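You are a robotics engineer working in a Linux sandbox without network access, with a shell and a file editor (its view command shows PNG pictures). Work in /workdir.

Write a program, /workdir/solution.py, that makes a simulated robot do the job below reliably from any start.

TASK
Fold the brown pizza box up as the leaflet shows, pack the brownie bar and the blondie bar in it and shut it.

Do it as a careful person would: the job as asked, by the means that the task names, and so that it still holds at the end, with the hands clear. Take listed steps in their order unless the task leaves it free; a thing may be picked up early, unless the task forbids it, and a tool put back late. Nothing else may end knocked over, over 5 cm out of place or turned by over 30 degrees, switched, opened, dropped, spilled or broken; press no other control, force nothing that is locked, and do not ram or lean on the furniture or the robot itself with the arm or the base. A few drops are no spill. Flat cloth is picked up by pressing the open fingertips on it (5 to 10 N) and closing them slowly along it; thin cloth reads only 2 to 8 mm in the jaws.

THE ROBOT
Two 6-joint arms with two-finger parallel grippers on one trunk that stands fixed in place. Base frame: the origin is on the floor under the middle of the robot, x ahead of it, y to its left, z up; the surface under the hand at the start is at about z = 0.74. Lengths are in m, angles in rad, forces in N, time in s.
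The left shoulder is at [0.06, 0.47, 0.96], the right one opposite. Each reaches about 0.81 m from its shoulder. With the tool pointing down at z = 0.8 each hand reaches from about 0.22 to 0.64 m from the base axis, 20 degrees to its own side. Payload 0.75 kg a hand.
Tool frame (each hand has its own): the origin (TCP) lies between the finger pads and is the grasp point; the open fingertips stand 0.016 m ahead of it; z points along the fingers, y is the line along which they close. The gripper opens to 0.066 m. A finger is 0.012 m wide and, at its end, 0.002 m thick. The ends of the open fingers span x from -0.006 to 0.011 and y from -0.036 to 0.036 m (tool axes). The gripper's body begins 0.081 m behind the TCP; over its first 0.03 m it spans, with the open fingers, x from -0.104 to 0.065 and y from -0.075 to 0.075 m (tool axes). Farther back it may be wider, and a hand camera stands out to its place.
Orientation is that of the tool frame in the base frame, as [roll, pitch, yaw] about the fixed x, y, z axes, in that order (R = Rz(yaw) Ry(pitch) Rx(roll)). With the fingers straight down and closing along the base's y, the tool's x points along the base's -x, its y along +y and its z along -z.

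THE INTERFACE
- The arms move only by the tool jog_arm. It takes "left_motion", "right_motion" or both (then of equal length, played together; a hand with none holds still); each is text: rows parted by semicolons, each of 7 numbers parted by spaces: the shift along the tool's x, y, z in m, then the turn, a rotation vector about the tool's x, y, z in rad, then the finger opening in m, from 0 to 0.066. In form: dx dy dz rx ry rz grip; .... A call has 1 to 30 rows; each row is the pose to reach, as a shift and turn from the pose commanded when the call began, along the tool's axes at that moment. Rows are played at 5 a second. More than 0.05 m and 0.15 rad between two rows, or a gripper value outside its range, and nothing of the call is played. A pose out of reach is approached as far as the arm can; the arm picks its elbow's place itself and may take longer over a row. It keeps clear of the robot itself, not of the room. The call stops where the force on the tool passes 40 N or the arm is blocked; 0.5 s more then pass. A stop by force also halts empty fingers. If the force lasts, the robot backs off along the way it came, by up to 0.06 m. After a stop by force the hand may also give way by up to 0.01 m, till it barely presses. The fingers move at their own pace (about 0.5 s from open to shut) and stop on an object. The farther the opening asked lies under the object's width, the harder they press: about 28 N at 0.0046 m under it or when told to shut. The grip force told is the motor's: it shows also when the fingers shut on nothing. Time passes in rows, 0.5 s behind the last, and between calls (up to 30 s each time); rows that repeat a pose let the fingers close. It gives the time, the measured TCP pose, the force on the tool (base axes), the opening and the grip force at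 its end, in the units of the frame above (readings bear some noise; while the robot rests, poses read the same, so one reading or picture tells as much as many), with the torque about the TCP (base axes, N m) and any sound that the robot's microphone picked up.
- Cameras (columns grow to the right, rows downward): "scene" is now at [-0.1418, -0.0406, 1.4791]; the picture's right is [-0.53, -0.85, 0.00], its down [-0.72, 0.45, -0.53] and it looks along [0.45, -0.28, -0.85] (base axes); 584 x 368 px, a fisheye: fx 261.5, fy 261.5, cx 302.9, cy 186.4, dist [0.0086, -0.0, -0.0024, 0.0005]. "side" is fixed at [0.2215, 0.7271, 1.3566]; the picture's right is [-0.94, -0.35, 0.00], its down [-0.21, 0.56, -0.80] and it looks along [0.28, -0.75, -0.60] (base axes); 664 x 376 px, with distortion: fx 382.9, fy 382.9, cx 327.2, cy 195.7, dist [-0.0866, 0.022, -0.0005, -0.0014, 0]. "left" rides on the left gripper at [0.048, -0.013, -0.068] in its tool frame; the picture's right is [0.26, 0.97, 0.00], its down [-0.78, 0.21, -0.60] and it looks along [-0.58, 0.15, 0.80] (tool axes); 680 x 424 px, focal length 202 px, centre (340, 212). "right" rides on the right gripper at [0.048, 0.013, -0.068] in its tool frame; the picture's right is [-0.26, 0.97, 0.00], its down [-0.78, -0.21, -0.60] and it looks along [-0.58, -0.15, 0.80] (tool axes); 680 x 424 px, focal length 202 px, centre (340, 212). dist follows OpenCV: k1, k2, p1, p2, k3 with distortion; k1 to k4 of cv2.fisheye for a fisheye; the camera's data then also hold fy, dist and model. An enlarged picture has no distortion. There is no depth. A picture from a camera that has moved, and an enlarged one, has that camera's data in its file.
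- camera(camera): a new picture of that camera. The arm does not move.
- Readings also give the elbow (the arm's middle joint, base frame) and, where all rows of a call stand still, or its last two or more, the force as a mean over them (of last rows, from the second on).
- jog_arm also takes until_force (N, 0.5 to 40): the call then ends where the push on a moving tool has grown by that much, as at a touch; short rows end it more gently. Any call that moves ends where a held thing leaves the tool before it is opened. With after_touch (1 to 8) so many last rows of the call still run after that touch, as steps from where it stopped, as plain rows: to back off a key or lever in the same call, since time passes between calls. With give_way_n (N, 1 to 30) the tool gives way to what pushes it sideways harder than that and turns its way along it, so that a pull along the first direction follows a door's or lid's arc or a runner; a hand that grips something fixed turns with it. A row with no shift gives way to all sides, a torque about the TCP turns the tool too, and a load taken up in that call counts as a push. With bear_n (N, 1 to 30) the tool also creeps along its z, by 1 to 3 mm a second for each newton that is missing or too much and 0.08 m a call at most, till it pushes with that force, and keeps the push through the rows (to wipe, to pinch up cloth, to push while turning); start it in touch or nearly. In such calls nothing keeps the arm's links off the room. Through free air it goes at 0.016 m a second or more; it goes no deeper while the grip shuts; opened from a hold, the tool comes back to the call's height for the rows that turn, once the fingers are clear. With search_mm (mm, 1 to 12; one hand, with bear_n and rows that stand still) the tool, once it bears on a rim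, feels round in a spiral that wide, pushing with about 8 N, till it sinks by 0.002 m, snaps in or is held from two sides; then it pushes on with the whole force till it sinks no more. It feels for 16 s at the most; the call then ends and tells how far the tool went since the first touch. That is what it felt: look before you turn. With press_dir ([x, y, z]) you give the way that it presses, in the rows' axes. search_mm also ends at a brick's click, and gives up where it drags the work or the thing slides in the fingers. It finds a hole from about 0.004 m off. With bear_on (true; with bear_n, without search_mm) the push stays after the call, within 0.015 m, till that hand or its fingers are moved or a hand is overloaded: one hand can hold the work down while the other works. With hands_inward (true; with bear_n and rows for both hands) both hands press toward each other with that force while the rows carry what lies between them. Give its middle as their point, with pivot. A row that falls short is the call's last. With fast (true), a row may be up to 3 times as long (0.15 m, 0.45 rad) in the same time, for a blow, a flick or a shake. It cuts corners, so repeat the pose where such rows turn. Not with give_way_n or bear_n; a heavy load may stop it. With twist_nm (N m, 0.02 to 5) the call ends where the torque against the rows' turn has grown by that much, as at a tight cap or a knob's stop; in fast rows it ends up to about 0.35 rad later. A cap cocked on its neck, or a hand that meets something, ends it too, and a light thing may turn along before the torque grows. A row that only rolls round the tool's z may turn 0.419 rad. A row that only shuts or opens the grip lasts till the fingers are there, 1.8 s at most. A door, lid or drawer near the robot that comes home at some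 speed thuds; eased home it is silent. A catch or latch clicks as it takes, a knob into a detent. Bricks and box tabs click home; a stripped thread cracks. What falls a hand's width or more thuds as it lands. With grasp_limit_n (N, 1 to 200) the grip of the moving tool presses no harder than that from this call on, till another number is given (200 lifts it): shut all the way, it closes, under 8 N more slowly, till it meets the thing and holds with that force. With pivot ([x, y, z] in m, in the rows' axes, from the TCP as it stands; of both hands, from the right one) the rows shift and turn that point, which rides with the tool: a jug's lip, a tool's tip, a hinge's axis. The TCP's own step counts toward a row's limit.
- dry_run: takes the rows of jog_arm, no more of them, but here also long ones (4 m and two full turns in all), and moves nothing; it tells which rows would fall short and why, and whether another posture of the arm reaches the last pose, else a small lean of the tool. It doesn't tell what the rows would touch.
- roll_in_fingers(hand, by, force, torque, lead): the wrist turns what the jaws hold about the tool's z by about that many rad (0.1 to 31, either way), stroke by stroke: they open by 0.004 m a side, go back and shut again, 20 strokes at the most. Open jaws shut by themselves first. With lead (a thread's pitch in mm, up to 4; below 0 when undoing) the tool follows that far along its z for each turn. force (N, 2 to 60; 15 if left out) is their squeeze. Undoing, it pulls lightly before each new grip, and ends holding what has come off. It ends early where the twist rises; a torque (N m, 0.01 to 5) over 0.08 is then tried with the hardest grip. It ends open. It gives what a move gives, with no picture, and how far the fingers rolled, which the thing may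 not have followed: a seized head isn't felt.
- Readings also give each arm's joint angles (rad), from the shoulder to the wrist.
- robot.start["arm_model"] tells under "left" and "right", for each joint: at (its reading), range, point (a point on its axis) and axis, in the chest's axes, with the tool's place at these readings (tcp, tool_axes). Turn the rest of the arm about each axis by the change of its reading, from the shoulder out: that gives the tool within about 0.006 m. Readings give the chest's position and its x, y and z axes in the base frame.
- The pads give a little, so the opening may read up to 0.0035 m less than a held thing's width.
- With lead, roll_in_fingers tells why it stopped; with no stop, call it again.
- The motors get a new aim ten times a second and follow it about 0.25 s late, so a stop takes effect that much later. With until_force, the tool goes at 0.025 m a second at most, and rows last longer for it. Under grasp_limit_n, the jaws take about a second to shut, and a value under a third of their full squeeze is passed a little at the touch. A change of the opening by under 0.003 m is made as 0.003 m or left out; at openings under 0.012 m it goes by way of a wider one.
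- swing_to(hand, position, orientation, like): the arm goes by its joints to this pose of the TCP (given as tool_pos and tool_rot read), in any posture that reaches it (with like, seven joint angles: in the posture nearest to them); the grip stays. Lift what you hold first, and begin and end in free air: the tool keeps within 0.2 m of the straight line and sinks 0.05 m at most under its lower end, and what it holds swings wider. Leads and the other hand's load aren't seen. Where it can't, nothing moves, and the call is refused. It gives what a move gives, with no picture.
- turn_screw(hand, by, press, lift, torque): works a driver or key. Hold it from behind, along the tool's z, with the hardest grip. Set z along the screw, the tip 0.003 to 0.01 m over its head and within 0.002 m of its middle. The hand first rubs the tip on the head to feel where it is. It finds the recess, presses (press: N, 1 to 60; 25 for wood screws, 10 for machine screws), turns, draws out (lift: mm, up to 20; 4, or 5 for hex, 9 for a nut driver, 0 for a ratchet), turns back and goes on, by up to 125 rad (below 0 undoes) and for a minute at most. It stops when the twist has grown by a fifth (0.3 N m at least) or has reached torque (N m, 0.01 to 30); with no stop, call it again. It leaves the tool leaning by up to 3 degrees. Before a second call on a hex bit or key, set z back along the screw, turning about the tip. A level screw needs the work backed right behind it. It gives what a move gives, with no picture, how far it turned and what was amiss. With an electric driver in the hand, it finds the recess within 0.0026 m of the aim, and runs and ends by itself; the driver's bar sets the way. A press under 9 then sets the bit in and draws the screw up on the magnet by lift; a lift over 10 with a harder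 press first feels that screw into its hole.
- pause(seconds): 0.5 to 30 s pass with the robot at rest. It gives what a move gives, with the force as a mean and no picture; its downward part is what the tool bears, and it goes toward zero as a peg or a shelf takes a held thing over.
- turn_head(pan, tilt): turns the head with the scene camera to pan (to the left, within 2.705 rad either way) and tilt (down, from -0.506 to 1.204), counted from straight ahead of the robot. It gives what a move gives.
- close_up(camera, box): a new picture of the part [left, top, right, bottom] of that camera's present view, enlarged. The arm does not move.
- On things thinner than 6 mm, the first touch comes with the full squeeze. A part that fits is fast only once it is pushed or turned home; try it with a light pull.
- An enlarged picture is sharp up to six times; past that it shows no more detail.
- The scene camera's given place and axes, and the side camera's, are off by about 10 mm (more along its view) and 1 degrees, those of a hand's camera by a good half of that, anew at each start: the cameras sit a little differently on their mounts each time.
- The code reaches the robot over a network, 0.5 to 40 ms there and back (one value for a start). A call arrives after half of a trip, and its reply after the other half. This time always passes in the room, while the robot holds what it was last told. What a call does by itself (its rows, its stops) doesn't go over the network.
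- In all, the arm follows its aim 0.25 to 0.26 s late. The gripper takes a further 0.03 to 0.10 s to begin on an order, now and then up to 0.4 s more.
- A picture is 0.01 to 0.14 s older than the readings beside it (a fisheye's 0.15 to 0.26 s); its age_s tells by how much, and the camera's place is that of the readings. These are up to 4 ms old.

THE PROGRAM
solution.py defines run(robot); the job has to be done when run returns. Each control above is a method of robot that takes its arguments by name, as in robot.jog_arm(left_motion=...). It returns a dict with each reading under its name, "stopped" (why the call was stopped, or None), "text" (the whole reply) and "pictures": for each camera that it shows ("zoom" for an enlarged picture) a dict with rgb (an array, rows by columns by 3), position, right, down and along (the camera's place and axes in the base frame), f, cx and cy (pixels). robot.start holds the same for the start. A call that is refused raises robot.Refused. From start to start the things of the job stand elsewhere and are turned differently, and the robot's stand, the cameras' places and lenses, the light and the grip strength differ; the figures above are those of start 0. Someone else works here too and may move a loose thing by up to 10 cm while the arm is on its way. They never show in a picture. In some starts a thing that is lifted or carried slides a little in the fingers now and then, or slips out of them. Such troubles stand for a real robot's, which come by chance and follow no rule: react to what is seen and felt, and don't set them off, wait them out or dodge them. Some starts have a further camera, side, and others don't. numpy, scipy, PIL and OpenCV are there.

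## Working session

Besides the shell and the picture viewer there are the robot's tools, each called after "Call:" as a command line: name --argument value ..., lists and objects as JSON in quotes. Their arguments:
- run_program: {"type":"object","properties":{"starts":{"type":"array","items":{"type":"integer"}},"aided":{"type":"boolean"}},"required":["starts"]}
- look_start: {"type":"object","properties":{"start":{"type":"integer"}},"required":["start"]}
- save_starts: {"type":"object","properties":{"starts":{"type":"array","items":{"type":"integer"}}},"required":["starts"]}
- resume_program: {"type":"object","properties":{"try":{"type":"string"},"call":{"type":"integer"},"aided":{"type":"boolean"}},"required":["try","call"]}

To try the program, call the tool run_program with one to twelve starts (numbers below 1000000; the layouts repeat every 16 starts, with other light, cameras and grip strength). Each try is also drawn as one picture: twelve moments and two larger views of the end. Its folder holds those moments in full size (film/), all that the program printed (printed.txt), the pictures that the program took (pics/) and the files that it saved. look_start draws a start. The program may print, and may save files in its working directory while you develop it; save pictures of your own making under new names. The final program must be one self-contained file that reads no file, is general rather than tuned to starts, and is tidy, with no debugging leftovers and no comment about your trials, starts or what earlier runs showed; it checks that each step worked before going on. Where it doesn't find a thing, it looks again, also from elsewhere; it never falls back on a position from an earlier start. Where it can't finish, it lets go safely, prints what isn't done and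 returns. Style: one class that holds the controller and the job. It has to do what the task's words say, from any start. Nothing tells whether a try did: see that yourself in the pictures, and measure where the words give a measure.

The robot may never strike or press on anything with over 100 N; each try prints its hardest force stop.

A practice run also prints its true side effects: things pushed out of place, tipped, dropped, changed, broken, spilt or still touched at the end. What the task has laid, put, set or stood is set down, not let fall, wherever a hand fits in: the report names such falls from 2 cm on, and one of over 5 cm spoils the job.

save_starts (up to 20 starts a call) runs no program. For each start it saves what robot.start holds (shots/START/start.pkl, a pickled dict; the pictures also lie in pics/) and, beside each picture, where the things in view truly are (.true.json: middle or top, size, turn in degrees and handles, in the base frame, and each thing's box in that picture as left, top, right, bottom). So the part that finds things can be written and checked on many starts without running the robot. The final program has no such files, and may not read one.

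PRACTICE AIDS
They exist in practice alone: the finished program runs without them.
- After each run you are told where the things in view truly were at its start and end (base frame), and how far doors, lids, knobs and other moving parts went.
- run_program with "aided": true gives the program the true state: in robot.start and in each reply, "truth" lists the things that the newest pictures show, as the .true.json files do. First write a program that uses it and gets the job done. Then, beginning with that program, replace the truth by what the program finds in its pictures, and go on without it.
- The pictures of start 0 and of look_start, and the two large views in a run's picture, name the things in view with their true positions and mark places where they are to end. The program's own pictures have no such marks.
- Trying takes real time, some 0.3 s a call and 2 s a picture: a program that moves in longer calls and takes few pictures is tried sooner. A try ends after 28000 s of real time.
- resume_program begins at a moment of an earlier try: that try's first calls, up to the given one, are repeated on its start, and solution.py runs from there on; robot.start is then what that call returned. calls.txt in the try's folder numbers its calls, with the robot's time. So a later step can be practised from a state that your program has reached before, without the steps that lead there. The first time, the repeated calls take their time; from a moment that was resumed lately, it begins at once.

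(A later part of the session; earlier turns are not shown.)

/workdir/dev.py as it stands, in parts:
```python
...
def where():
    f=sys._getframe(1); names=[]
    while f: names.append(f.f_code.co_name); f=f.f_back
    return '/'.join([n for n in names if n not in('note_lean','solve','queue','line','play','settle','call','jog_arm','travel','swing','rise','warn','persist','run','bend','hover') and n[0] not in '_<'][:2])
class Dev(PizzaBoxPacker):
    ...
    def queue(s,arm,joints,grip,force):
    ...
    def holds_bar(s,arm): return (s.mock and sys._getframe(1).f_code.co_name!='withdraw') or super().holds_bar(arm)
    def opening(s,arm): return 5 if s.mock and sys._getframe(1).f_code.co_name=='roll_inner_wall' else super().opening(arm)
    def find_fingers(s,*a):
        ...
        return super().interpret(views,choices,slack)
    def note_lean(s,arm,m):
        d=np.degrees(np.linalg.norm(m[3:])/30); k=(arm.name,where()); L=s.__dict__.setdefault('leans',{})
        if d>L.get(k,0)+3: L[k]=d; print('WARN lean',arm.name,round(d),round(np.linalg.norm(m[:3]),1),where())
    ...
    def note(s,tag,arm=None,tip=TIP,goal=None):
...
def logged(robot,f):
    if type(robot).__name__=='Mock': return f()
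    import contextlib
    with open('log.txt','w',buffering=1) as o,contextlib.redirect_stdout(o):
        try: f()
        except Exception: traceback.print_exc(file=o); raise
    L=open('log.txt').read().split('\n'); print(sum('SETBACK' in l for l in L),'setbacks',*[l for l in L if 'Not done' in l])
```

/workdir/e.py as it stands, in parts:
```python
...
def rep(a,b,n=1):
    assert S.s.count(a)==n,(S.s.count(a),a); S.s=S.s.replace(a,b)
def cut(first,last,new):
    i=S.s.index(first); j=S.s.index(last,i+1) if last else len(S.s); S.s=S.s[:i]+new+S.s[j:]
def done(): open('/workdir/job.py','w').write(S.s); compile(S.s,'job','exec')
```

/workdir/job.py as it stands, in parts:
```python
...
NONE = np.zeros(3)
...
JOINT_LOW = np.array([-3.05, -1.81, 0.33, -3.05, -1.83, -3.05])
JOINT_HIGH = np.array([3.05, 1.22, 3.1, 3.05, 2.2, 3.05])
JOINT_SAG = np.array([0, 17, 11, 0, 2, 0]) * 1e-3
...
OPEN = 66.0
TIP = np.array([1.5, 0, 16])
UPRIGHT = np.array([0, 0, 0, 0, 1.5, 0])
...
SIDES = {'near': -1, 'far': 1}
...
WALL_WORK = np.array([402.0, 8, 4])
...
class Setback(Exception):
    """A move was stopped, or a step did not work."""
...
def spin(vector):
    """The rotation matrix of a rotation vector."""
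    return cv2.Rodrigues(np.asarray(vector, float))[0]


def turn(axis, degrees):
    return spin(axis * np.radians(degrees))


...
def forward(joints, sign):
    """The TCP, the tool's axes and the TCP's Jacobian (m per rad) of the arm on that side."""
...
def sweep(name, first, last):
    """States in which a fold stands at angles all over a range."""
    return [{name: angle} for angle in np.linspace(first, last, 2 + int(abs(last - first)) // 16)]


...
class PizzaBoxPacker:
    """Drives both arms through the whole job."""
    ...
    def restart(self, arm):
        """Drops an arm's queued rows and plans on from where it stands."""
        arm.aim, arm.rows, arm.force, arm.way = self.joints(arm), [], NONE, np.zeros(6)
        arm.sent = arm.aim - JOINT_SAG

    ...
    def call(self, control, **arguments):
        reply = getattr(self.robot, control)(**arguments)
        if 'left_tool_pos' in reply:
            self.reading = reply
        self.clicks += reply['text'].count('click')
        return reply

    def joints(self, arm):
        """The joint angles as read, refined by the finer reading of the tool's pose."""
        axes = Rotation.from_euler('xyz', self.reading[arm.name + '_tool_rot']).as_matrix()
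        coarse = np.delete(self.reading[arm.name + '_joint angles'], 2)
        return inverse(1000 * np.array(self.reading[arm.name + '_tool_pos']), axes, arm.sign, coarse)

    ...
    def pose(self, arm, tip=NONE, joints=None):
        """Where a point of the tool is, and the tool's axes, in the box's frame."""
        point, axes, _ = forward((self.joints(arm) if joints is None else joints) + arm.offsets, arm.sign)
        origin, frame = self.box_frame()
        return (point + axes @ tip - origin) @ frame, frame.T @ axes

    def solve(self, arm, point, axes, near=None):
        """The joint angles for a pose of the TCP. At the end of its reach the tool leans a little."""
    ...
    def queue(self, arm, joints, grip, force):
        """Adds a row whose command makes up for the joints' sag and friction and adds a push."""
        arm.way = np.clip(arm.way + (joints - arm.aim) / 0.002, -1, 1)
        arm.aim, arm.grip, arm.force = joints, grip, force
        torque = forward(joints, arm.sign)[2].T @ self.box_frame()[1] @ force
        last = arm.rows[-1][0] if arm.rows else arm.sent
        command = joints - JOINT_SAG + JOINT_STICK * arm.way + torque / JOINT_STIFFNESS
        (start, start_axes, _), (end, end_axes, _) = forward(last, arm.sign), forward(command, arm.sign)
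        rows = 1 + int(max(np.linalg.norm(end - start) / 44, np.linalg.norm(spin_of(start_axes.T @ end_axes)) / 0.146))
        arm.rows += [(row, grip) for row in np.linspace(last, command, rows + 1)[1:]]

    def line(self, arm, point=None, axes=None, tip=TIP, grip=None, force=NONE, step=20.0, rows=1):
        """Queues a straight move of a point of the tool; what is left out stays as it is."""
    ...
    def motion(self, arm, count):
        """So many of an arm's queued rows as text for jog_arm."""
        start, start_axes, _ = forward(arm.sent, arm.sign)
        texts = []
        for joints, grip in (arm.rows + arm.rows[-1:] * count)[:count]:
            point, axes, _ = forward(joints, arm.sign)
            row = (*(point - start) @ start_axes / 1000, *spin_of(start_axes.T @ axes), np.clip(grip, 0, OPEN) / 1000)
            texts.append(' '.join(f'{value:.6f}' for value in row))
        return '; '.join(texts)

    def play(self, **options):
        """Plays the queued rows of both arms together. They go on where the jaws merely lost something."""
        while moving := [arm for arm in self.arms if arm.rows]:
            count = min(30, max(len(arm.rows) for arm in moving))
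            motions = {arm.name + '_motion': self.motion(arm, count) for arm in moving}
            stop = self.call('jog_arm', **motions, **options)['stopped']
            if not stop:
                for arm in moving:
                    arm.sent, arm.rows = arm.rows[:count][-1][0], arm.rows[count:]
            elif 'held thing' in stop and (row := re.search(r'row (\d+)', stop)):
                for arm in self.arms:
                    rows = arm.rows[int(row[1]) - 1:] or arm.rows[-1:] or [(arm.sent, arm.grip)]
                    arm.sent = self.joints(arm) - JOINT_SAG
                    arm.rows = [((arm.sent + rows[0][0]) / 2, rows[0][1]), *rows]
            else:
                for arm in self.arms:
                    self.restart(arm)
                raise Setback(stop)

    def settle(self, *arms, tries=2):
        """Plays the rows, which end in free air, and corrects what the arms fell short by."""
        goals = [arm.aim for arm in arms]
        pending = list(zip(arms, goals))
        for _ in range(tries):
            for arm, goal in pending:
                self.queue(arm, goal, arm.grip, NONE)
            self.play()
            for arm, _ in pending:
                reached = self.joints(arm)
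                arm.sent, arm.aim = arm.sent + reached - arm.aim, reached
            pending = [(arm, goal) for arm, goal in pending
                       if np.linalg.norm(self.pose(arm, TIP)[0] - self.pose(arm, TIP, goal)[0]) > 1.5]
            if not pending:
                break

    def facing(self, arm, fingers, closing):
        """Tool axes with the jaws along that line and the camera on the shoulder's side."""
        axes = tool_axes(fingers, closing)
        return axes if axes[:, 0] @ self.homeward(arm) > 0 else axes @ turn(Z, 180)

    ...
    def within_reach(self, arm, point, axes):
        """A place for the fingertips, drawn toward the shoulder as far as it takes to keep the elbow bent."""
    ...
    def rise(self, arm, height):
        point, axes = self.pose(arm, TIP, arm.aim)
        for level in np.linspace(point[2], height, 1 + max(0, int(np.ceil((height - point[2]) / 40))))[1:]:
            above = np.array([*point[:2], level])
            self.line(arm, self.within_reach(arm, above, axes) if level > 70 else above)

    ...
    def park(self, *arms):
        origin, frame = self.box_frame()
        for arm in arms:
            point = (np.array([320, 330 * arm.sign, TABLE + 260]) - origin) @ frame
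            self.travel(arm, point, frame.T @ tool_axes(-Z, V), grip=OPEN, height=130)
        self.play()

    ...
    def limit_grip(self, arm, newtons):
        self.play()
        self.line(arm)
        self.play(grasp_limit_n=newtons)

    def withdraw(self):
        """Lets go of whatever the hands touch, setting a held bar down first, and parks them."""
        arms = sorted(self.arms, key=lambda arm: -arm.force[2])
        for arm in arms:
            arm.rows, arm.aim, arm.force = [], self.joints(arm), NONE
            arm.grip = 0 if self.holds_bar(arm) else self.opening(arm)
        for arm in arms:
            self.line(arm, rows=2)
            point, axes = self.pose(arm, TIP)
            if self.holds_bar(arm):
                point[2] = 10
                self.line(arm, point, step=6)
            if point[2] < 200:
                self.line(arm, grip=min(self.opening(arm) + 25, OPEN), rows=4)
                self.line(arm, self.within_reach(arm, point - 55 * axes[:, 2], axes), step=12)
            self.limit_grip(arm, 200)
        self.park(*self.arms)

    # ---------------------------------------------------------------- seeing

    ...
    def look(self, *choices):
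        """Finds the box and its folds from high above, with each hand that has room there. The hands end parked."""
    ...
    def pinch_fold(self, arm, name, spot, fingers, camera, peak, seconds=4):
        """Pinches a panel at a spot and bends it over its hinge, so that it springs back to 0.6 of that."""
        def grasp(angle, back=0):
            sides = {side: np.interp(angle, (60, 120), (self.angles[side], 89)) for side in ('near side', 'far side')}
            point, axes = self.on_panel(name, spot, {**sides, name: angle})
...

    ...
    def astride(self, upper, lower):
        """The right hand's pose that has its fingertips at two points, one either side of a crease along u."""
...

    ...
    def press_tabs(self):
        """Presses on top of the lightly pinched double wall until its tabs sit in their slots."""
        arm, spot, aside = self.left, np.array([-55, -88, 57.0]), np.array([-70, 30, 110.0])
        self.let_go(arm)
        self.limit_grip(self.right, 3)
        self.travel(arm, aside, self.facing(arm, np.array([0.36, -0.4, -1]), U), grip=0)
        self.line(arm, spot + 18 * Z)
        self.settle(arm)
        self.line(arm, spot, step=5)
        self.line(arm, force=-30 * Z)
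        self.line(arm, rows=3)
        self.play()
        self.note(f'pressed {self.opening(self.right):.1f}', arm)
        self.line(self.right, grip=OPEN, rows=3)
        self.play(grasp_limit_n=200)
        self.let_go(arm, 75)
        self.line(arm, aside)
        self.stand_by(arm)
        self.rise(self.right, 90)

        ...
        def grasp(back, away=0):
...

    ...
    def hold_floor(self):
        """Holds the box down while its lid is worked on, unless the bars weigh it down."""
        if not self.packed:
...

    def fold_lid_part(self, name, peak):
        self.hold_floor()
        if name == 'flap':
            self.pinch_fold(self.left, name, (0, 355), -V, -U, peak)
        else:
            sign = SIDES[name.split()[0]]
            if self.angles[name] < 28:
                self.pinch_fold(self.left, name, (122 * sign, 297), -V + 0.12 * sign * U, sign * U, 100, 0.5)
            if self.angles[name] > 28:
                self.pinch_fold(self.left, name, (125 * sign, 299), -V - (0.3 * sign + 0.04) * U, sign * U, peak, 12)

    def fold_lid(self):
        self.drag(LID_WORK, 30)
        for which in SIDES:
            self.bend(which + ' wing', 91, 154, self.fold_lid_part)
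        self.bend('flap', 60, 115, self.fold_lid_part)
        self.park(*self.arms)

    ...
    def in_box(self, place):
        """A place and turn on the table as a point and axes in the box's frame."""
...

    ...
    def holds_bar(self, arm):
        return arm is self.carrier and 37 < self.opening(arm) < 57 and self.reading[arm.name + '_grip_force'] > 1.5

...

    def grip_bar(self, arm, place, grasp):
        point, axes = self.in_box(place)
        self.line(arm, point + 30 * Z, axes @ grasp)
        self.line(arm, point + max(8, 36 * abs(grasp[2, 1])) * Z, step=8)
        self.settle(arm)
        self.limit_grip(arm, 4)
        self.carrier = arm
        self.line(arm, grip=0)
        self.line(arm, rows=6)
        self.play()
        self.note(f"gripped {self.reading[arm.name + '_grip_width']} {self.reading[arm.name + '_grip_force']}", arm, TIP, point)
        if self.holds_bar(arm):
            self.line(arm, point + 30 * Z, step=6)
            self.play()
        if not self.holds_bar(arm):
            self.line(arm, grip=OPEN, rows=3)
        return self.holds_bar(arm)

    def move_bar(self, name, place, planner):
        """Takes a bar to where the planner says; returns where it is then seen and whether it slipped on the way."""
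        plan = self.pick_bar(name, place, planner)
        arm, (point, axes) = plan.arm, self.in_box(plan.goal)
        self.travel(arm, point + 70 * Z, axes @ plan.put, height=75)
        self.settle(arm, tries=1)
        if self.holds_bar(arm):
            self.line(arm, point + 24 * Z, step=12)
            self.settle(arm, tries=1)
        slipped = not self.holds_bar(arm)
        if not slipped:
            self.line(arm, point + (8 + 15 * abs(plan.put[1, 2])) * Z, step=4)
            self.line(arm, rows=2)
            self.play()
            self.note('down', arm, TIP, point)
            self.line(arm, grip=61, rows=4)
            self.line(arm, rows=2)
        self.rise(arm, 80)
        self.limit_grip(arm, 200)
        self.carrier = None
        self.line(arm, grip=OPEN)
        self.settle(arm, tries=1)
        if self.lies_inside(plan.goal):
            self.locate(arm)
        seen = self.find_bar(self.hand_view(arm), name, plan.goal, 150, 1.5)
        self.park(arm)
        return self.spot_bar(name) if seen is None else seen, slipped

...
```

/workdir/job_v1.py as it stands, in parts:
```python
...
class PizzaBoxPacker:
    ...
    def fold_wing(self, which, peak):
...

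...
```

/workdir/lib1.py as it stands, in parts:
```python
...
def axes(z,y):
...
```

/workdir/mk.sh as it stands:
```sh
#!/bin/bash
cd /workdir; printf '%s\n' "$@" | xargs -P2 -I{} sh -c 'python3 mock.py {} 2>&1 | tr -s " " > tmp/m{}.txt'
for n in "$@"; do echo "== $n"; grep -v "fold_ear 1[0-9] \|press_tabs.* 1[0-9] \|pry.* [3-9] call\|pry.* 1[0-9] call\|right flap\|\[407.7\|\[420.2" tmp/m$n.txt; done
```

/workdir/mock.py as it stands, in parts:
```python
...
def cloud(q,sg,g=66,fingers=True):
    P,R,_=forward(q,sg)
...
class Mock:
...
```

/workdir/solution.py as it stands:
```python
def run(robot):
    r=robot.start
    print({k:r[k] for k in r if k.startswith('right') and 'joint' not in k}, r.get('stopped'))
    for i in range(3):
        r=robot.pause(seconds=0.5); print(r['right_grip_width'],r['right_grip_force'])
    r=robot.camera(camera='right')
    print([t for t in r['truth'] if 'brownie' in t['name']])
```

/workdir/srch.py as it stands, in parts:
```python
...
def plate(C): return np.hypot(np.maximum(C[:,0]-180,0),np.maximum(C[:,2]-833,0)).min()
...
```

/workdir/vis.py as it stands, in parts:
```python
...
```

```bash
cd /workdir && cat runs/067_start78/calls.txt | tail -12 | tr '\n' ';'; grep -h "^gripped" runs/0[56]*/log.txt | awk '{printf "%s:%s ", $2, $3}' | fold -w 200 | head -20; diff <(sed -n '/def move_bar/,/def clear_table/p' job.py) <(sed -n '/def move_bar/,/def clear_table/p' job_v5.py) | head -5
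```

```text
40 55.4 s jog_arm;41 55.4 s camera;42 57.1 s jog_arm;43 57.8 s jog_arm;44 58.6 s jog_arm;45 61.7 s jog_arm;46 63.3 s jog_arm;47 66.4 s jog_arm;48 67.4 s pause;49 68.5 s pause;50 69.5 s pause;51 69.5 s camera;0.041:3.3 0.045:2.2 0.0448:2.7 0.0491:5.2 0.0451:3.0 0.0497:3.5 0.0423:4.7 0.0522:3.7 0.0447:3.0 0.0491:5.6 0.0452:2.7 0.0418:3.6 0.0495:4.0 0.0427:5.4 0.0494:4.6 0.0451:2.9 0.0491:5.3 0.0444:2.5 0.04
93:4.2 0.0422:5.2 0.0494:4.6 0.0449:2.4 0.0422:5.7 0.0494:5.2 0.0494:4.6 0.0494:4.3 0.0494:4.0 0.0497:4.8 0.0493:4.0 0.0494:3.7 0.0494:4.1 0.0496:4.3 0.0493:4.5 0.0494:4.2 0.0494:4.2 0.0494:4.7 0.0494
:4.3 0.0494:3.8 0.0494:4.3 0.0496:3.9 0.0492:4.4 0.0494:4.3 0.0494:4.0 0.0422:5.1 0.0429:4.7 0.0492:5.3 0.0492:5.4 0.0496:3.9 0.0448:2.3 0.0492:5.3 0.0444:2.8 0.0496:3.8 0.0453:2.6 0.0449:2.3 0.0497:3
.5 0.0446:3.4 0.0503:2.5 0.0426:4.8 0.0493:4.5 0.0436:3.3 0.0492:4.4 0.0448:3.3 0.0492:3.6 0.0447:3.0 0.0447:2.8 0.0508:3.3 0.0449:3.3 0.0496:4.0 0.0422:5.1 0.0496:3.5 0.0412:10.6 0.0493:4.2 0.0447:2.
6 0.0493:4.9 0.0454:2.2 0.0444:2.9 0.0494:4.1 0.0447:2.6 0.0494:4.0 0.0413:1.0 0.0426:5.0 0.0429:3.9 0.0522:3.1 0.0459:2.7 0.049:5.3 0.042:5.5 0.0493:4.3 0.0454:2.1 0.0496:4.1 0.0425:4.5 0.0495:3.8 0.
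0443:3.6 0.0493:4.4 0.0445:3.6 0.0493:4.2 0.0448:2.9 0.0494:3.8 0.0448:2.6 0.0492:5.0 0.0449:2.2 0.0492:5.7 0.0449:3.1 0.0449:3.0 0.0492:4.7 0.0452:2.7 0.0421:5.5 0.0495:4.0 0.0441:3.5 0.0449:2.6 0.04
91:4.7 0.0449:2.4 0.0498:3.3 0.0535:2.7 0.0422:5.0 0.0494:4.0 0.0424:4.8 0.0443:3.7 0.0494:3.0 0.051:3.6 0.0451:3.0 0.0418:5.7 0.0506:3.7 0.0418:4.7 0.0446:2.8 0.0491:5.7 0.0446:2.5 0.049:5.0 0.0452:2
.3 0.0496:4.3 0.0451:2.4 0.0497:3.2 0.0448:2.2 0.05:3.4 0.0422:5.2 0.0493:4.3 0.0447:2.4 0.0493:4.5 0.0426:4.4 0.0422:5.0 0.0492:4.6 0.0418:1.0 0.0409:1.9 0.0493:5.1 0.0446:2.8 0.0492:4.9 0.0449:2.9 0
.0495:3.2 0.045:2.3 0.0262:2.9 0.0262:3.2 0.0256:3.9 0.0256:4.1 0.0256:4.2 0.0255:4.4 0.0266:2.7 0.0258:4.3 0.0454:2.3 0.0496:4.4 0.0494:3.7 2c2
<         """Takes a bar to where the planner says; returns where it is then seen and whether it slipped on the way."""
---
>         """Takes a bar to where the planner says; returns where it is then seen."""
10,11d9
```

Call:
resume_program --try "066_start78" --call 49 --aided true

```text
start 78: the program ran to its end; ended at 72 s after 4 calls; force stops 0; side effects: bake brownie broken; bake brownie is still touched; picture: runs/068_start78/film.png
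truly, at the start (base frame, m): brown pizza box middle [0.31, 0.174, 0.741], turned 39.0 degrees; brownie bar middle [0.471, -0.06, 0.75], turned 56.0 degrees; brown pizza box inside top [0.31, 0.175, 0.742], turned 39.0 degrees; blondie bar middle [0.6, 0.16, 0.75], turned 66.0 degrees; brown pizza box right back ear middle [0.325, 0.341, 0.741], turned to 0.0 degrees (shut 90.0, open 0.0); brown pizza box right side middle [0.401, 0.248, 0.741], turned to 0.0 degrees (shut 90.0, open 0.0); leaflet middle [0.569, 0.463, 0.873], turned -43.0 degrees; brown pizza box left front ear middle [0.297, 0.006, 0.741], turned to -0.0 degrees (shut 90.0, open 0.0); brown pizza box right lid wing middle [0.241, 0.429, 0.741], turned to 0.0 degrees (shut 90.0, open 0.0); brown pizza box back wall middle [0.234, 0.267, 0.741], turned to -0.0 degrees (shut 90.0, open 0.0); brown pizza box inner wall middle [0.423, 0.037, 0.741], turned to -0.0 degrees (shut 90.0, open 0.0); brown pizza box wall top middle [0.405, 0.058, 0.741], turned to -0.0 degrees (shut 90.0, open 0.0); brown pizza box front wall middle [0.387, 0.08, 0.741], turned to -0.0 degrees (shut 90.0, open 0.0); brown pizza box lid middle [0.16, 0.358, 0.741], turned to 0.0 degrees (shut 90.0, open 0.0); brown pizza box left side middle [0.22, 0.1, 0.741], turned to 0.0 degrees (shut 90.0, open 0.0); brown pizza box right front ear middle [0.478, 0.154, 0.741], turned to -0.0 degrees (shut 90.0, open 0.0)
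truly, at the end (base frame, m): brown pizza box middle [0.31, 0.174, 0.741], turned 39.0 degrees; brownie bar middle [0.593, -0.216, 0.829], turned 25.0 degrees; brown pizza box inside top [0.31, 0.175, 0.742], turned 39.0 degrees; blondie bar middle [0.6, 0.16, 0.75], turned 66.0 degrees; brown pizza box right back ear middle [0.325, 0.341, 0.741], turned to 0.0 degrees (shut 90.0, open 0.0); brown pizza box right side middle [0.401, 0.248, 0.741], turned to 0.0 degrees (shut 90.0, open 0.0); brown pizza box back wall middle [0.234, 0.267, 0.741], turned to -0.0 degrees (shut 90.0, open 0.0); brown pizza box right lid wing middle [0.241, 0.429, 0.741], turned to 0.0 degrees (shut 90.0, open 0.0); brown pizza box inner wall middle [0.423, 0.037, 0.741], turned to -0.0 degrees (shut 90.0, open 0.0); brown pizza box lid middle [0.16, 0.358, 0.741], turned to 0.0 degrees (shut 90.0, open 0.0); leaflet middle [0.569, 0.463, 0.873], turned -43.0 degrees; brown pizza box wall top middle [0.405, 0.058, 0.741], turned to -0.0 degrees (shut 90.0, open 0.0); brown pizza box right front ear middle [0.478, 0.154, 0.741], turned to -0.0 degrees (shut 90.0, open 0.0); brown pizza box left back ear middle [0.144, 0.193, 0.741], turned to 0.0 degrees (shut 90.0, open 0.0); brown pizza box front wall middle [0.387, 0.08, 0.741], turned to -0.0 degrees (shut 90.0, open 0.0); brown pizza box left side middle [0.22, 0.1, 0.741], turned to 0.0 degrees (shut 90.0, open 0.0)
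truly, parts that move: brown pizza box right back ear turns from 90 (shut) to 0 (open) degrees: 0 at the start, 0 to 0 on the way, 0 at the end; brown pizza box right side turns from 90 (shut) to 0 (open) degrees: 0 at the start, 0 to 0 on the way, 0 at the end; brown pizza box left front ear turns from 90 (shut) to 0 (open) degrees: -0 at the start, -0 to -0 on the way, -0 at the end; brown pizza box right lid wing turns from 90 (shut) to 0 (open) degrees: 0 at the start, 0 to 0 on the way, 0 at the end; brown pizza box back wall turns from 90 (shut) to 0 (open) degrees: -0 at the start, -0 to -0 on the way, -0 at the end; brown pizza box inner wall turns from 90 (shut) to 0 (open) degrees: -0 at the start, -0 to -0 on the way, -0 at the end; brown pizza box wall top turns from 90 (shut) to 0 (open) degrees: -0 at the start, -0 to -0 on the way, -0 at the end; brown pizza box front wall turns from 90 (shut) to 0 (open) degrees: -0 at the start, -0 to -0 on the way, -0 at the end
{'right_tool_pos': [0.5908, -0.215, 0.8359], 'right_tool_rot': [-3.1, 0.154, -2.679], 'right_force': [4.0, 2.3, -2.7], 'right_mean force': [3.31, 1.68, -2.72], 'right_torque': [0.02, -0.01, -0.02], 'right_grip_width': 0.0251, 'right_grip_force': 25.5, 'right_elbow': [0.3, -0.3512, 1.1081]} None
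0.0186 23.0
0.0182 22.8
0.0182 22.8
[{'name': 'brownie bar', 'centre': [0.593, -0.216, 0.829], 'size': [0.121, 0.051, 0.02], 'yaw': 25.0, 'tilt': 1, 'foot_top_z': [0.818, 0.84]}]
```

```bash
cd /workdir
grep -l "0.0412 10.6" runs/0[56]*/log.txt; grep -h -o "[NF]W:-\?[0-9]*/-\?[0-9]*" runs/06[46]*/log.txt runs/05[24]*/log.txt | awk -F'[:/]' '{d=$2-$3; if(d>4||d<-4) printf "%s ", $0; n++} END{print n}'; python3 fv.py 066_start66:280 066_start66:283
```

```text
runs/054_start37/log.txt
NW:98/93 NW:98/93 NW:99/93 NW:96/91 NW:96/91 NW:96/91 NW:96/91 NW:96/91 NW:96/91 FW:35/52 FW:35/52 NW:83/91 FW:90/107 NW:91/107 NW:19/52 NW:19/52 NW:95/90 NW:95/90 NW:95/90 FW:33/52 FW:33/52 FW:34/52 FW:34/52 FW:35/52 FW:33/52 FW:46/51 FW:45/52 FW:47/53 NW:96/91 452
066_start66:280 539 632 999 754 [ 2.   4.  -0.3] FW:33/52
066_start66:283 566 667 1024 778 [ 3.9  2.5 -0.4] lid:-4/-7 FW:33/52
```

View /workdir/tmp/a.png

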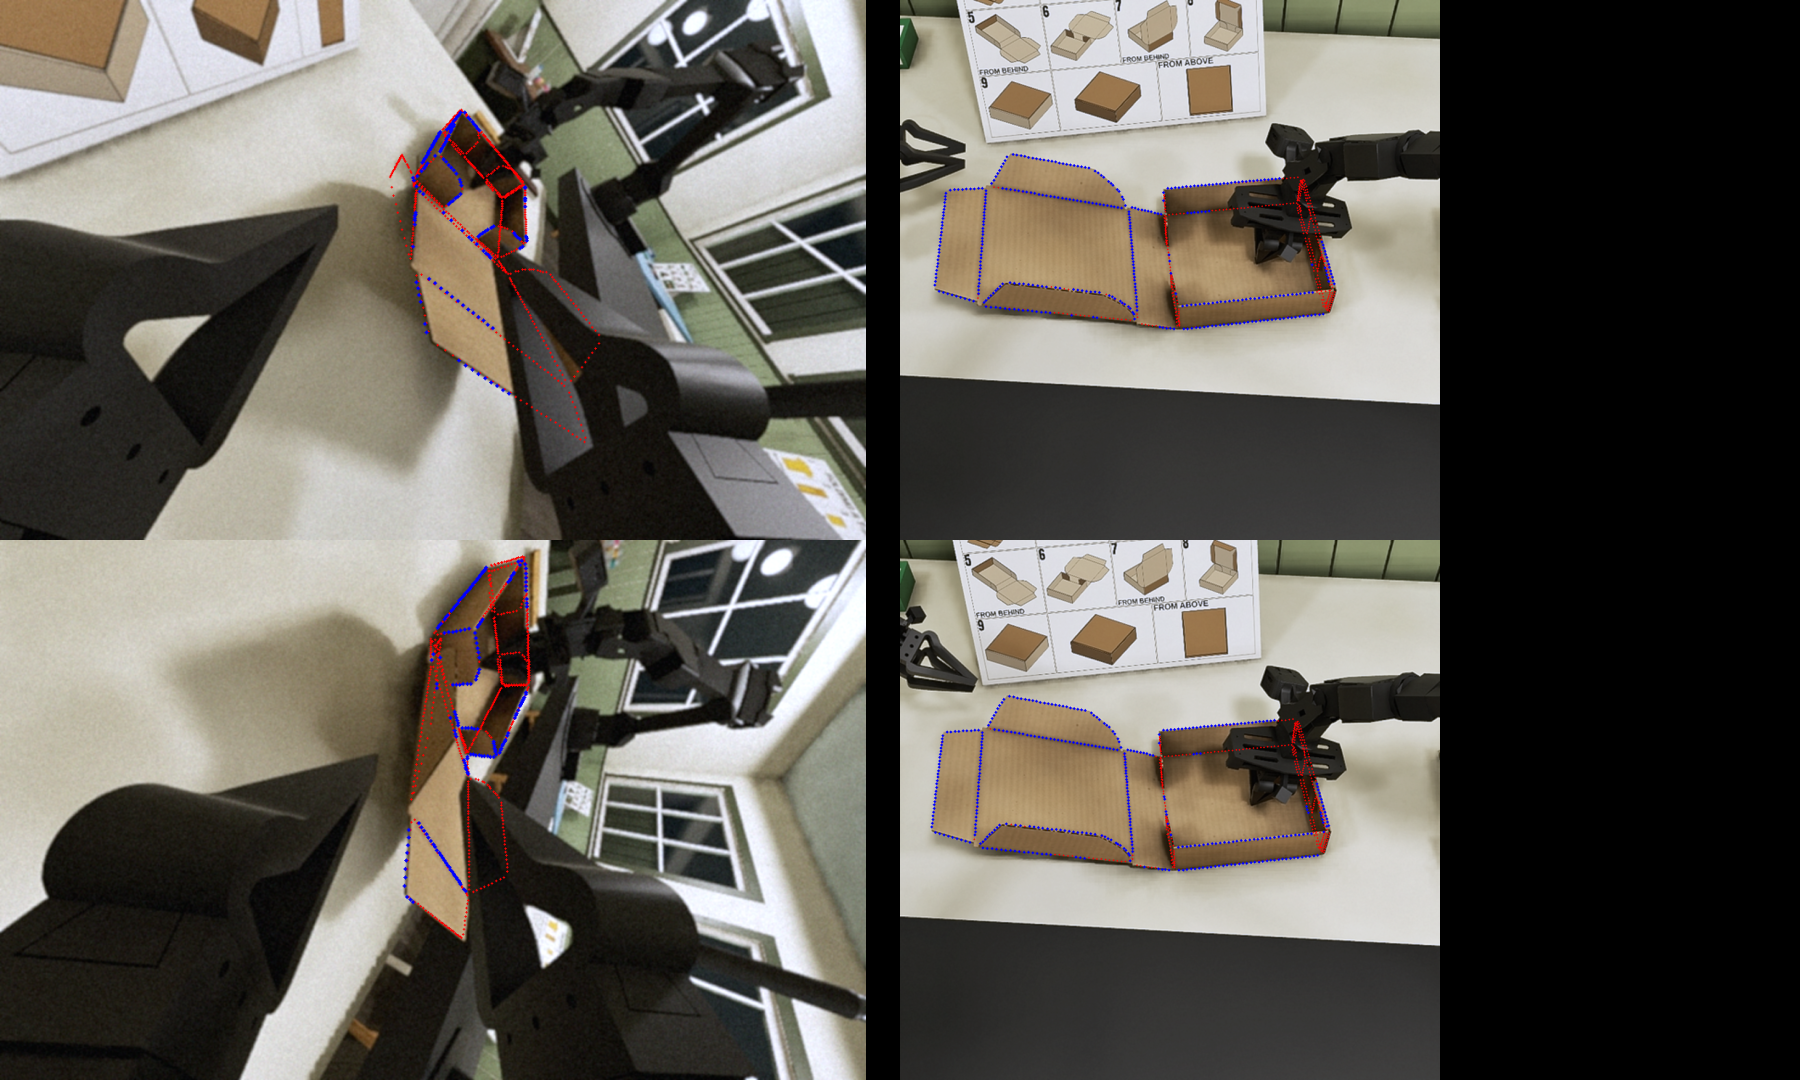

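```bash
cd /workdir && cp job.py job_v6.py && cat > t27.py <<'EOF'
from mock import *
from scipy.spatial import cKDTree
J=PizzaBoxPacker(Mock(0))
def seg(q,sg):
    P,R,_=forward(q,sg); el=np.array([60,470*sg,960])+spin(-sg*q[0]*Z)@spin(q[1]*V)@(60,0,300)
    return np.linspace(el,P-200*R[:,2],15)
for u,lu,lv,roll in [(-55,.36,.4,0),(-62,.36,.4,0),(-62,.48,.4,0),(-68,.48,.4,0),(-62,.6,.4,0),(-62,.48,.5,0),(-62,.48,.4,20),(-62,.48,.4,-20),(-62,.48,.4,-40),(-62,.48,.4,40),(-62,.48,.3,20),(-62,.48,.3,0)]:
    out=[];plate=[];jm=[]
    for db in [(0,0,0),(-18,0,0),(18,0,0),(0,0,8),(0,0,-8),(0,-18,0)]:
        J.box=WALL_WORK+db
        ax=J.facing(J.left,np.array([lu,-lv,-1]),U)@turn(Z,roll)
        for up in(0,18):
            ql=J.solve(J.left,np.array([u,-88,55.+up])-ax@TIP,ax,UPRIGHT); L=cloud(ql,1,0)
            plate.append(np.hypot(np.maximum(L[:,0]-180,0),np.maximum(L[:,2]-833,0)).min()); jm.append(np.minimum(ql-JOINT_LOW,JOINT_HIGH-ql).min())
            for z in(16,28,36):
                p=J.astride(np.array([55.,-85,z]),np.array([55.,-100,z]))
                qr=J.solve(J.right,p['point']-p['axes']@TIP,p['axes'],UPRIGHT)
                out.append(cKDTree(cloud(qr,-1,66)).query(L)[0].min())
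    print(u,lu,lv,roll,'hands',np.round([min(out),np.mean(out)]),'plate',round(min(plate)),'joint',round(min(jm),2),np.round(ql,2))
EOF
python3 t27.py
```

```text
-55 0.36 0.4 0 hands [18. 31.] plate 51 joint 0.32 [ 1.16  0.86  1.07 -0.26  0.77 -0.13]
-62 0.36 0.4 0 hands [21. 35.] plate 45 joint 0.33 [ 1.17  0.86  1.08 -0.27  0.76 -0.11]
-62 0.48 0.4 0 hands [31. 43.] plate 34 joint 0.32 [ 1.21  0.85  1.11 -0.44  0.74  0.05]
-68 0.48 0.4 0 hands [36. 47.] plate 29 joint 0.32 [ 1.22  0.85  1.13 -0.45  0.74  0.07]
-62 0.6 0.4 0 hands [41. 49.] plate 25 joint 0.31 [ 1.24  0.86  1.13 -0.6   0.75  0.2 ]
-62 0.48 0.5 0 hands [31. 42.] plate 34 joint 0.37 [ 1.19  0.81  1.21 -0.45  0.61  0.1 ]
-62 0.48 0.4 20 hands [31. 42.] plate 36 joint 0.32 [ 1.21  0.85  1.11 -0.44  0.74 -0.3 ]
-62 0.48 0.4 -20 hands [29. 40.] plate 34 joint 0.32 [ 1.2   0.85  1.11 -0.44  0.74  0.4 ]
-62 0.48 0.4 -40 hands [39. 40.] plate 43 joint 0.32 [ 1.2   0.85  1.11 -0.44  0.74  0.75]
-62 0.48 0.4 40 hands [31. 42.] plate 32 joint 0.32 [ 1.21  0.85  1.12 -0.45  0.74 -0.65]
-62 0.48 0.3 20 hands [31. 42.] plate 36 joint 0.26 [ 1.22  0.91  0.99 -0.44  0.89 -0.35]
-62 0.48 0.3 0 hands [32. 43.] plate 36 joint 0.26 [ 1.22  0.91  0.99 -0.43  0.89 -0.  ]
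```

```bash
cd /workdir && cat > edit4.py <<'EOF'
from e import *
rep("""        arm.rows += [(row, grip) for row in np.linspace(last, command, rows + 1)[1:]]""",
"""        arm.rows += [(row, grip, command - joints) for row in np.linspace(last, command, rows + 1)[1:]]""")
rep('''        """Adds a row whose command makes up for the joints' sag and friction and adds a push."""''',
'''        """Adds a row. Its command leads the joints by what makes up for their sag and friction and adds a push."""''')
rep("        for joints, grip in (arm.rows + arm.rows[-1:] * count)[:count]:","        for joints, grip, _ in (arm.rows + arm.rows[-1:] * count)[:count]:")
cut('    def play(self, **options):','    def settle(self, *arms, tries=2):','''    def rejoin(self, arm, command):
        """Takes up an arm's remaining rows from another command than the one planned."""
        arm.sent = command
        arm.rows[:0] = [((command + joints) / 2, grip, lead) for joints, grip, lead in arm.rows[:1]]

    def play(self, **options):
        """Plays the queued rows of both arms together. A call ends early where the jaws lose something or an
        arm falls short; the rows then go on from there."""
        shortfalls = 0
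        while moving := [arm for arm in self.arms if arm.rows]:
            count = min(30, max(len(arm.rows) for arm in moving))
            reply = self.call('jog_arm', **{arm.name + '_motion': self.motion(arm, count) for arm in moving}, **options)
            stop, short = reply['stopped'], dict(re.findall(r'(left|right) hand out of reach.*?row (\\d+)', reply['text']))
            shortfalls += bool(short)
            if not stop and shortfalls < 5:
                played = min([count, *map(int, short.values())])
                for arm in moving:
                    (arm.sent, _, lead), arm.rows = arm.rows[:played][-1], arm.rows[played:]
                    if arm.name in short:
                        self.rejoin(arm, self.joints(arm) + lead)
            elif row := re.search(r'row (\\d+)', stop if stop and 'held thing' in stop else ''):
                for arm in self.arms:
                    arm.rows = arm.rows[int(row[1]) - 1:] or arm.rows[-1:] or [(arm.sent, arm.grip, arm.sent - arm.aim)]
                    self.rejoin(arm, self.joints(arm) - JOINT_SAG)
            else:
                for arm in self.arms:
                    self.restart(arm)
                raise Setback(stop or 'an arm cannot go its way')

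''')
done()
EOF
cat e.py; grep -h "^STOPPED" runs/06[456]*/log.txt | cut -d' ' -f4- | sed -E 's/[0-9]+/N/g' | sort | uniq -c
```

```text
"""edit helper: from e import *; rep(a,b); cut(first,last,new); done()"""
class S: s=open('/workdir/job.py').read()
def rep(a,b,n=1):
    assert S.s.count(a)==n,(S.s.count(a),a); S.s=S.s.replace(a,b)
def cut(first,last,new):
    i=S.s.index(first); j=S.s.index(last,i+1) if last else len(S.s); S.s=S.s[:i]+new+S.s[j:]
def done(): open('/workdir/job.py','w').write(S.s); compile(S.s,'job','exec')
      5 stopped in row N (left hand): the force on the tool passed its limit at N N (the reading
      1 stopped in row N (left hand): the held thing left the tool; the commanded pose is now the
      1 stopped in row N (right hand): the held thing left the tool; the commanded pose is now th
      2 stopped in row N (right hand): the held thing left the tool; the commanded pose is now the
```

```bash
cd /workdir && cat > edit4.py <<'EOF'
from e import *
rep("""        arm.rows += [(row, grip) for row in np.linspace(last, command, rows + 1)[1:]]""",
"""        arm.rows += [(row, grip, command - joints) for row in np.linspace(last, command, rows + 1)[1:]]""")
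rep('''        """Adds a row whose command makes up for the joints' sag and friction and adds a push."""''',
'''        """Adds a row. Its command leads the joints by what makes up for their sag and friction and adds a push."""''')
rep("        for joints, grip in (arm.rows + arm.rows[-1:] * count)[:count]:","        for joints, grip, _ in (arm.rows + arm.rows[-1:] * count)[:count]:")
cut('    def play(self, **options):','    def facing(self, arm, fingers, closing):','''    def rejoin(self, arm, command):
        """Takes up an arm's remaining rows from another command than the planned one."""
        arm.sent = command
        arm.rows[:0] = [((command + joints) / 2, grip, lead) for joints, grip, lead in arm.rows[:1]]

    def play(self, **options):
        """Plays the queued rows of both arms together. A call ends early where the jaws lose something or an
        arm falls short; the rows then go on from there."""
        shortfalls = 0
        while moving := [arm for arm in self.arms if arm.rows]:
            count = min(30, max(len(arm.rows) for arm in moving))
            reply = self.call('jog_arm', **{arm.name + '_motion': self.motion(arm, count) for arm in moving}, **options)
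            if lost := re.search(r'row (\\d+).*held thing', reply['stopped'] or ''):
                for arm in self.arms:
                    arm.rows = arm.rows[int(lost[1]) - 1:] or arm.rows[-1:] or [(arm.sent, arm.grip, arm.sent - arm.aim)]
                    self.rejoin(arm, self.joints(arm) - JOINT_SAG)
            elif reply['stopped']:
                for arm in self.arms:
                    self.restart(arm)
                raise Setback(reply['stopped'])
            else:
                short = dict(re.findall(r'(left|right) hand out of reach.*?row (\\d+)', reply['text']))
                played = min([count, *map(int, short.values())])
                for arm in moving:
                    (arm.sent, _, lead), arm.rows = arm.rows[:played][-1], arm.rows[played:]
                    if arm.name in short:
                        self.rejoin(arm, self.joints(arm) + lead)
                        shortfalls += 1
                if shortfalls > 5:
                    raise Setback('an arm cannot go its way')

    def settle(self, *arms, tries=2):
        """Plays the rows, which end in free air, and corrects what the arms fell short by."""
        def miss(arm, goal):
            return np.linalg.norm(self.pose(arm, TIP)[0] - self.pose(arm, TIP, goal)[0])

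        pending = [(arm, arm.aim) for arm in arms]
        for _ in range(tries):
            for arm, goal in pending:
                self.queue(arm, goal, arm.grip, NONE)
            self.play()
            for arm, goal in pending:
                reached = self.joints(arm)
                arm.sent, arm.aim = arm.sent + reached - goal, reached
                self.note_miss(arm, miss(arm, goal))
            pending = [(arm, goal) for arm, goal in pending if miss(arm, goal) > 1.5]
        if any(miss(arm, goal) > 40 for arm, goal in pending):
            raise Setback('an arm is off its course')

''')
rep("np.array([-55, -88, 57.0]), np.array([-70, 30, 110.0])","np.array([-64, -88, 57.0]), np.array([-70, 30, 110.0])")
rep("np.array([0.36, -0.4, -1])","np.array([0.5, -0.4, -1])")
rep("""        return arm is self.carrier and 37 < self.opening(arm) < 57 and self.reading[arm.name + '_grip_force'] > 1.5""",
"""        return arm is self.carrier and 33 < self.opening(arm) < 57""")
rep("""        if not self.holds_bar(arm):
            self.line(arm, grip=OPEN, rows=3)
        return self.holds_bar(arm)
""","""        if not self.holds_bar(arm):
            self.release(arm, OPEN)
        return self.holds_bar(arm)

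    def release(self, arm, grip):
        self.line(arm, grip=grip, rows=4)
        self.line(arm, rows=2)
        self.play()
        self.carrier = None
""")
rep("""            self.line(arm, grip=61, rows=4)
            self.line(arm, rows=2)
        self.rise(arm, 80)
        self.limit_grip(arm, 200)
        self.carrier = None
        self.line(arm, grip=OPEN)
""","""        self.release(arm, 61)
        self.rise(arm, 80)
        self.limit_grip(arm, 200)
        self.line(arm, grip=OPEN)
""")
rep("""                self.line(arm, self.within_reach(arm, point - 55 * axes[:, 2], axes), step=12)
            self.limit_grip(arm, 200)
        self.park(*self.arms)
""","""                self.line(arm, self.within_reach(arm, point - 55 * axes[:, 2], axes), step=12)
            self.limit_grip(arm, 200)
        self.carrier = None
        self.park(*self.arms)
""")
cut("    def fold_lid_part(self, name, peak):","    def fold_lid(self):",'''    def fold_wing(self, name, peak):
        """Bends a wing in two strokes. Half way up it is seen face on or edge on, which tells its angle
        less well than the stroke does. The second stroke pushes back a flap that already stands."""
        sign = SIDES[name.split()[0]]
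        self.hold_floor()
        if self.angles[name] < 28:
            self.pinch_fold(self.left, name, (122 * sign, 297), -V + 0.12 * sign * U, sign * U, 100, 0.5)
            if self.angles[name] < 12:
                return
            self.angles[name] = 52.0
        self.pinch_fold(self.left, name, (125 * sign, 299), -V - (0.3 * sign + 0.04) * U, sign * U, peak, 12)
        if self.angles['flap'] > 30:
            self.look(sweep('flap', 0, 64))

    def fold_flap(self, name, peak):
        self.hold_floor()
        self.pinch_fold(self.left, name, (0, 355), -V, -U, peak)

''')
rep("91, 154, self.fold_lid_part)","91, 154, self.fold_wing)")
rep("60, 115, self.fold_lid_part)","60, 115, self.fold_flap)")
done()
EOF
PYTHONPATH=. python3 edit4.py && cat build.py && python3 - <<'EOF'
s=open('/workdir/dev.py').read()
s=s.replace("    def note_lean(s,arm,m):","    def note_miss(s,arm,d):\n        if d>14: print('MISS',s.n,where(),arm.name,round(d))\n    def note_lean(s,arm,m):")
open('/workdir/dev.py','w').write(s)
EOF
```

```text
"""job.py -> solution.py (tidy final); `build.py dev` writes the dev stub instead"""
import sys,re,ast,subprocess
if sys.argv[1:]==['dev']:
    open('/workdir/solution.py','w').write("import sys; sys.path.insert(0,'/workdir')\nfrom dev import *\ndef run(robot):\n    logged(robot,lambda:Dev(robot).run())\n"); sys.exit()
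out=[]
for l in open('/workdir/job.py').read().split('\n'):
    t=l.strip()
    if t.startswith(('self.note','self.save(')) or t.endswith('# dev'): continue
    out.append(l.replace('def run(self, first=0):','def run(self):'))
s='\n'.join(out).rstrip()+'\n\n\ndef run(robot):\n    PizzaBoxPacker(robot).run()\n'
compile(s,'solution','exec'); assert 'note' not in s.replace('denote','') and 'truth' not in s
open('/workdir/solution.py','w').write(s); open('/workdir/final.py','w').write(s)
# unused names
tree=ast.parse(s); loads={n.id for n in ast.walk(tree) if isinstance(n,ast.Name) and isinstance(n.ctx,ast.Load)}|{n.attr for n in ast.walk(tree) if isinstance(n,ast.Attribute) and isinstance(n.ctx,ast.Load)}
for f in ast.walk(tree):
    if isinstance(f,ast.FunctionDef):
        if f.name not in loads and f.name not in('__init__','run'): print('unused function',f.name)
        L={n.id for n in ast.walk(f) if isinstance(n,ast.Name) and isinstance(n.ctx,ast.Load)}
        for n in ast.walk(f):
            k=n.id if isinstance(n,ast.Name) and isinstance(n.ctx,ast.Store) else n.arg if isinstance(n,ast.arg) else None
            if k and k not in L and k not in('_','self'): print('unused',k,'in',f.name)
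for n in tree.body:
    if isinstance(n,ast.Assign):
        for m in ast.walk(n.targets[0]):
            if isinstance(m,ast.Name) and m.id not in loads: print('unused constant',m.id)
print(len(s.split('\n')),'lines; longest',max(map(len,s.split('\n'))))
```

```bash
cd /workdir && cat > edit4.py <<'EOF'
from e import *
cut("    def grip_bar(self, arm, place, grasp):","    def move_bar(self, name, place, planner):",'''    def grip_bar(self, arm, place, grasp):
        point, axes = self.in_box(place)
        self.line(arm, point + 30 * Z, axes @ grasp)
        self.line(arm, point + max(8, 36 * abs(grasp[2, 1])) * Z, step=8)
        self.settle(arm)
        self.limit_grip(arm, 4)
        self.carrier = arm
        self.line(arm, grip=0)
        self.line(arm, rows=6)
        self.play()
        self.note(f"gripped {self.reading[arm.name + '_grip_width']} {self.reading[arm.name + '_grip_force']}", arm, TIP, point)
        if 33 < self.opening(arm) < 57:
            self.line(arm, point + 30 * Z, step=6)
            self.play()
            if self.holds_bar(arm):
                return True
        self.release(arm, OPEN)
        return False

    def release(self, arm, grip):
        self.line(arm, grip=grip, rows=4)
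        self.line(arm, rows=2)
        self.limit_grip(arm, 200)
        self.carrier = None

''')
rep("""        return arm is self.carrier and 33 < self.opening(arm) < 57""","""        return arm is self.carrier and self.opening(arm) > 15""")
rep("""        self.rise(arm, 80)
        self.limit_grip(arm, 200)
""","""        self.rise(arm, 80)
""")
done()
EOF
PYTHONPATH=. python3 edit4.py && sed -n '/def withdraw/,/# ---/p;/def move_bar/,/def clear_table/p' job.py && python3 - <<'EOF'
s=open('/workdir/dev.py').read()
s=s.replace("    def opening(s,arm): return 5 if s.mock and sys._getframe(1).f_code.co_name=='roll_inner_wall' else super().opening(arm)",
"    def opening(s,arm): return s.mock and {'roll_inner_wall':5,'grip_bar':45}.get(sys._getframe(1).f_code.co_name) or super().opening(arm)")
open('/workdir/dev.py','w').write(s)
EOF
python3 build.py dev && sed -i 's/press_tabs.\* 1\[0-9\] \\|//' mk.sh && ./mk.sh 0 1 14 9
```

```text
    def withdraw(self):
        """Lets go of whatever the hands touch, setting a held bar down first, and parks them."""
        arms = sorted(self.arms, key=lambda arm: -arm.force[2])
        for arm in arms:
            arm.rows, arm.aim, arm.force = [], self.joints(arm), NONE
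            arm.grip = 0 if self.holds_bar(arm) else self.opening(arm)
        for arm in arms:
            self.line(arm, rows=2)
            point, axes = self.pose(arm, TIP)
            if self.holds_bar(arm):
                point[2] = 10
                self.line(arm, point, step=6)
            if point[2] < 200:
                self.line(arm, grip=min(self.opening(arm) + 25, OPEN), rows=4)
                self.line(arm, self.within_reach(arm, point - 55 * axes[:, 2], axes), step=12)
            self.limit_grip(arm, 200)
        self.carrier = None
        self.park(*self.arms)

    # ---------------------------------------------------------------- seeing
    def move_bar(self, name, place, planner):
        """Takes a bar to where the planner says; returns where it is then seen and whether it slipped on the way."""
        plan = self.pick_bar(name, place, planner)
        arm, (point, axes) = plan.arm, self.in_box(plan.goal)
        self.travel(arm, point + 70 * Z, axes @ plan.put, height=75)
        self.settle(arm, tries=1)
        if self.holds_bar(arm):
            self.line(arm, point + 24 * Z, step=12)
            self.settle(arm, tries=1)
        slipped = not self.holds_bar(arm)
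        if not slipped:
            self.line(arm, point + (8 + 15 * abs(plan.put[1, 2])) * Z, step=4)
            self.line(arm, rows=2)
            self.play()
            self.note('down', arm, TIP, point)
        self.release(arm, 61)
        self.rise(arm, 80)
        self.line(arm, grip=OPEN)
        self.settle(arm, tries=1)
        if self.lies_inside(plan.goal):
            self.locate(arm)
        seen = self.find_bar(self.hand_view(arm), name, plan.goal, 150, 1.5)
        self.park(arm)
        return self.spot_bar(name) if seen is None else seen, slipped

    def clear_table(self):
== 0
hands pinch_fold/fold_ear 8 call 110 row 29 [440. 103. 761.] [468. -51. 789.] [([-104., 22., -81.]), ([ 35., 75., -108.])]
leaflet grip_bar/pick_bar 23 call 283 row 4 [ 321. 334. 1015.] [ 527. -301. 746.] [-104. -22. -81.]
time 702 calls 324
== 1
hands pinch_fold/fold_ear 8 call 110 row 29 [440. 103. 761.] [468. -51. 789.] [([-104., 22., -81.]), ([ 35., 75., -108.])]
time 702 calls 324
== 14
WARN moved brownie [ 594. -220. 25.1] 52
hands pinch_fold/fold_ear 8 call 157 row 29 [440. 103. 761.] [468. -51. 789.] [([-104., 22., -81.]), ([ 35., 75., -108.])]
time 771 calls 371
== 9
WARN moved brownie [ 586. -208. 26.5] 52
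hands pinch_fold/fold_ear 8 call 156 row 29 [440. 103. 761.] [468. -51. 789.] [([-104., 22., -81.]), ([ 35., 75., -108.])]
time 767 calls 370
```

```bash
cd /workdir && cat > solution.py <<'EOF'
import sys; sys.path.insert(0,'/workdir')
from dev import *
class T(Dev):
    def facing(s,arm,fingers,closing):
        if sys._getframe(1).f_code.co_name=='press_tabs' and os.getcwd().endswith('start49'): fingers=np.array([.27,-.4,-1])
        return super().facing(arm,fingers,closing)
def run(robot):
    logged(robot,lambda:T(robot).run())
EOF
```

```text
(no output)
```

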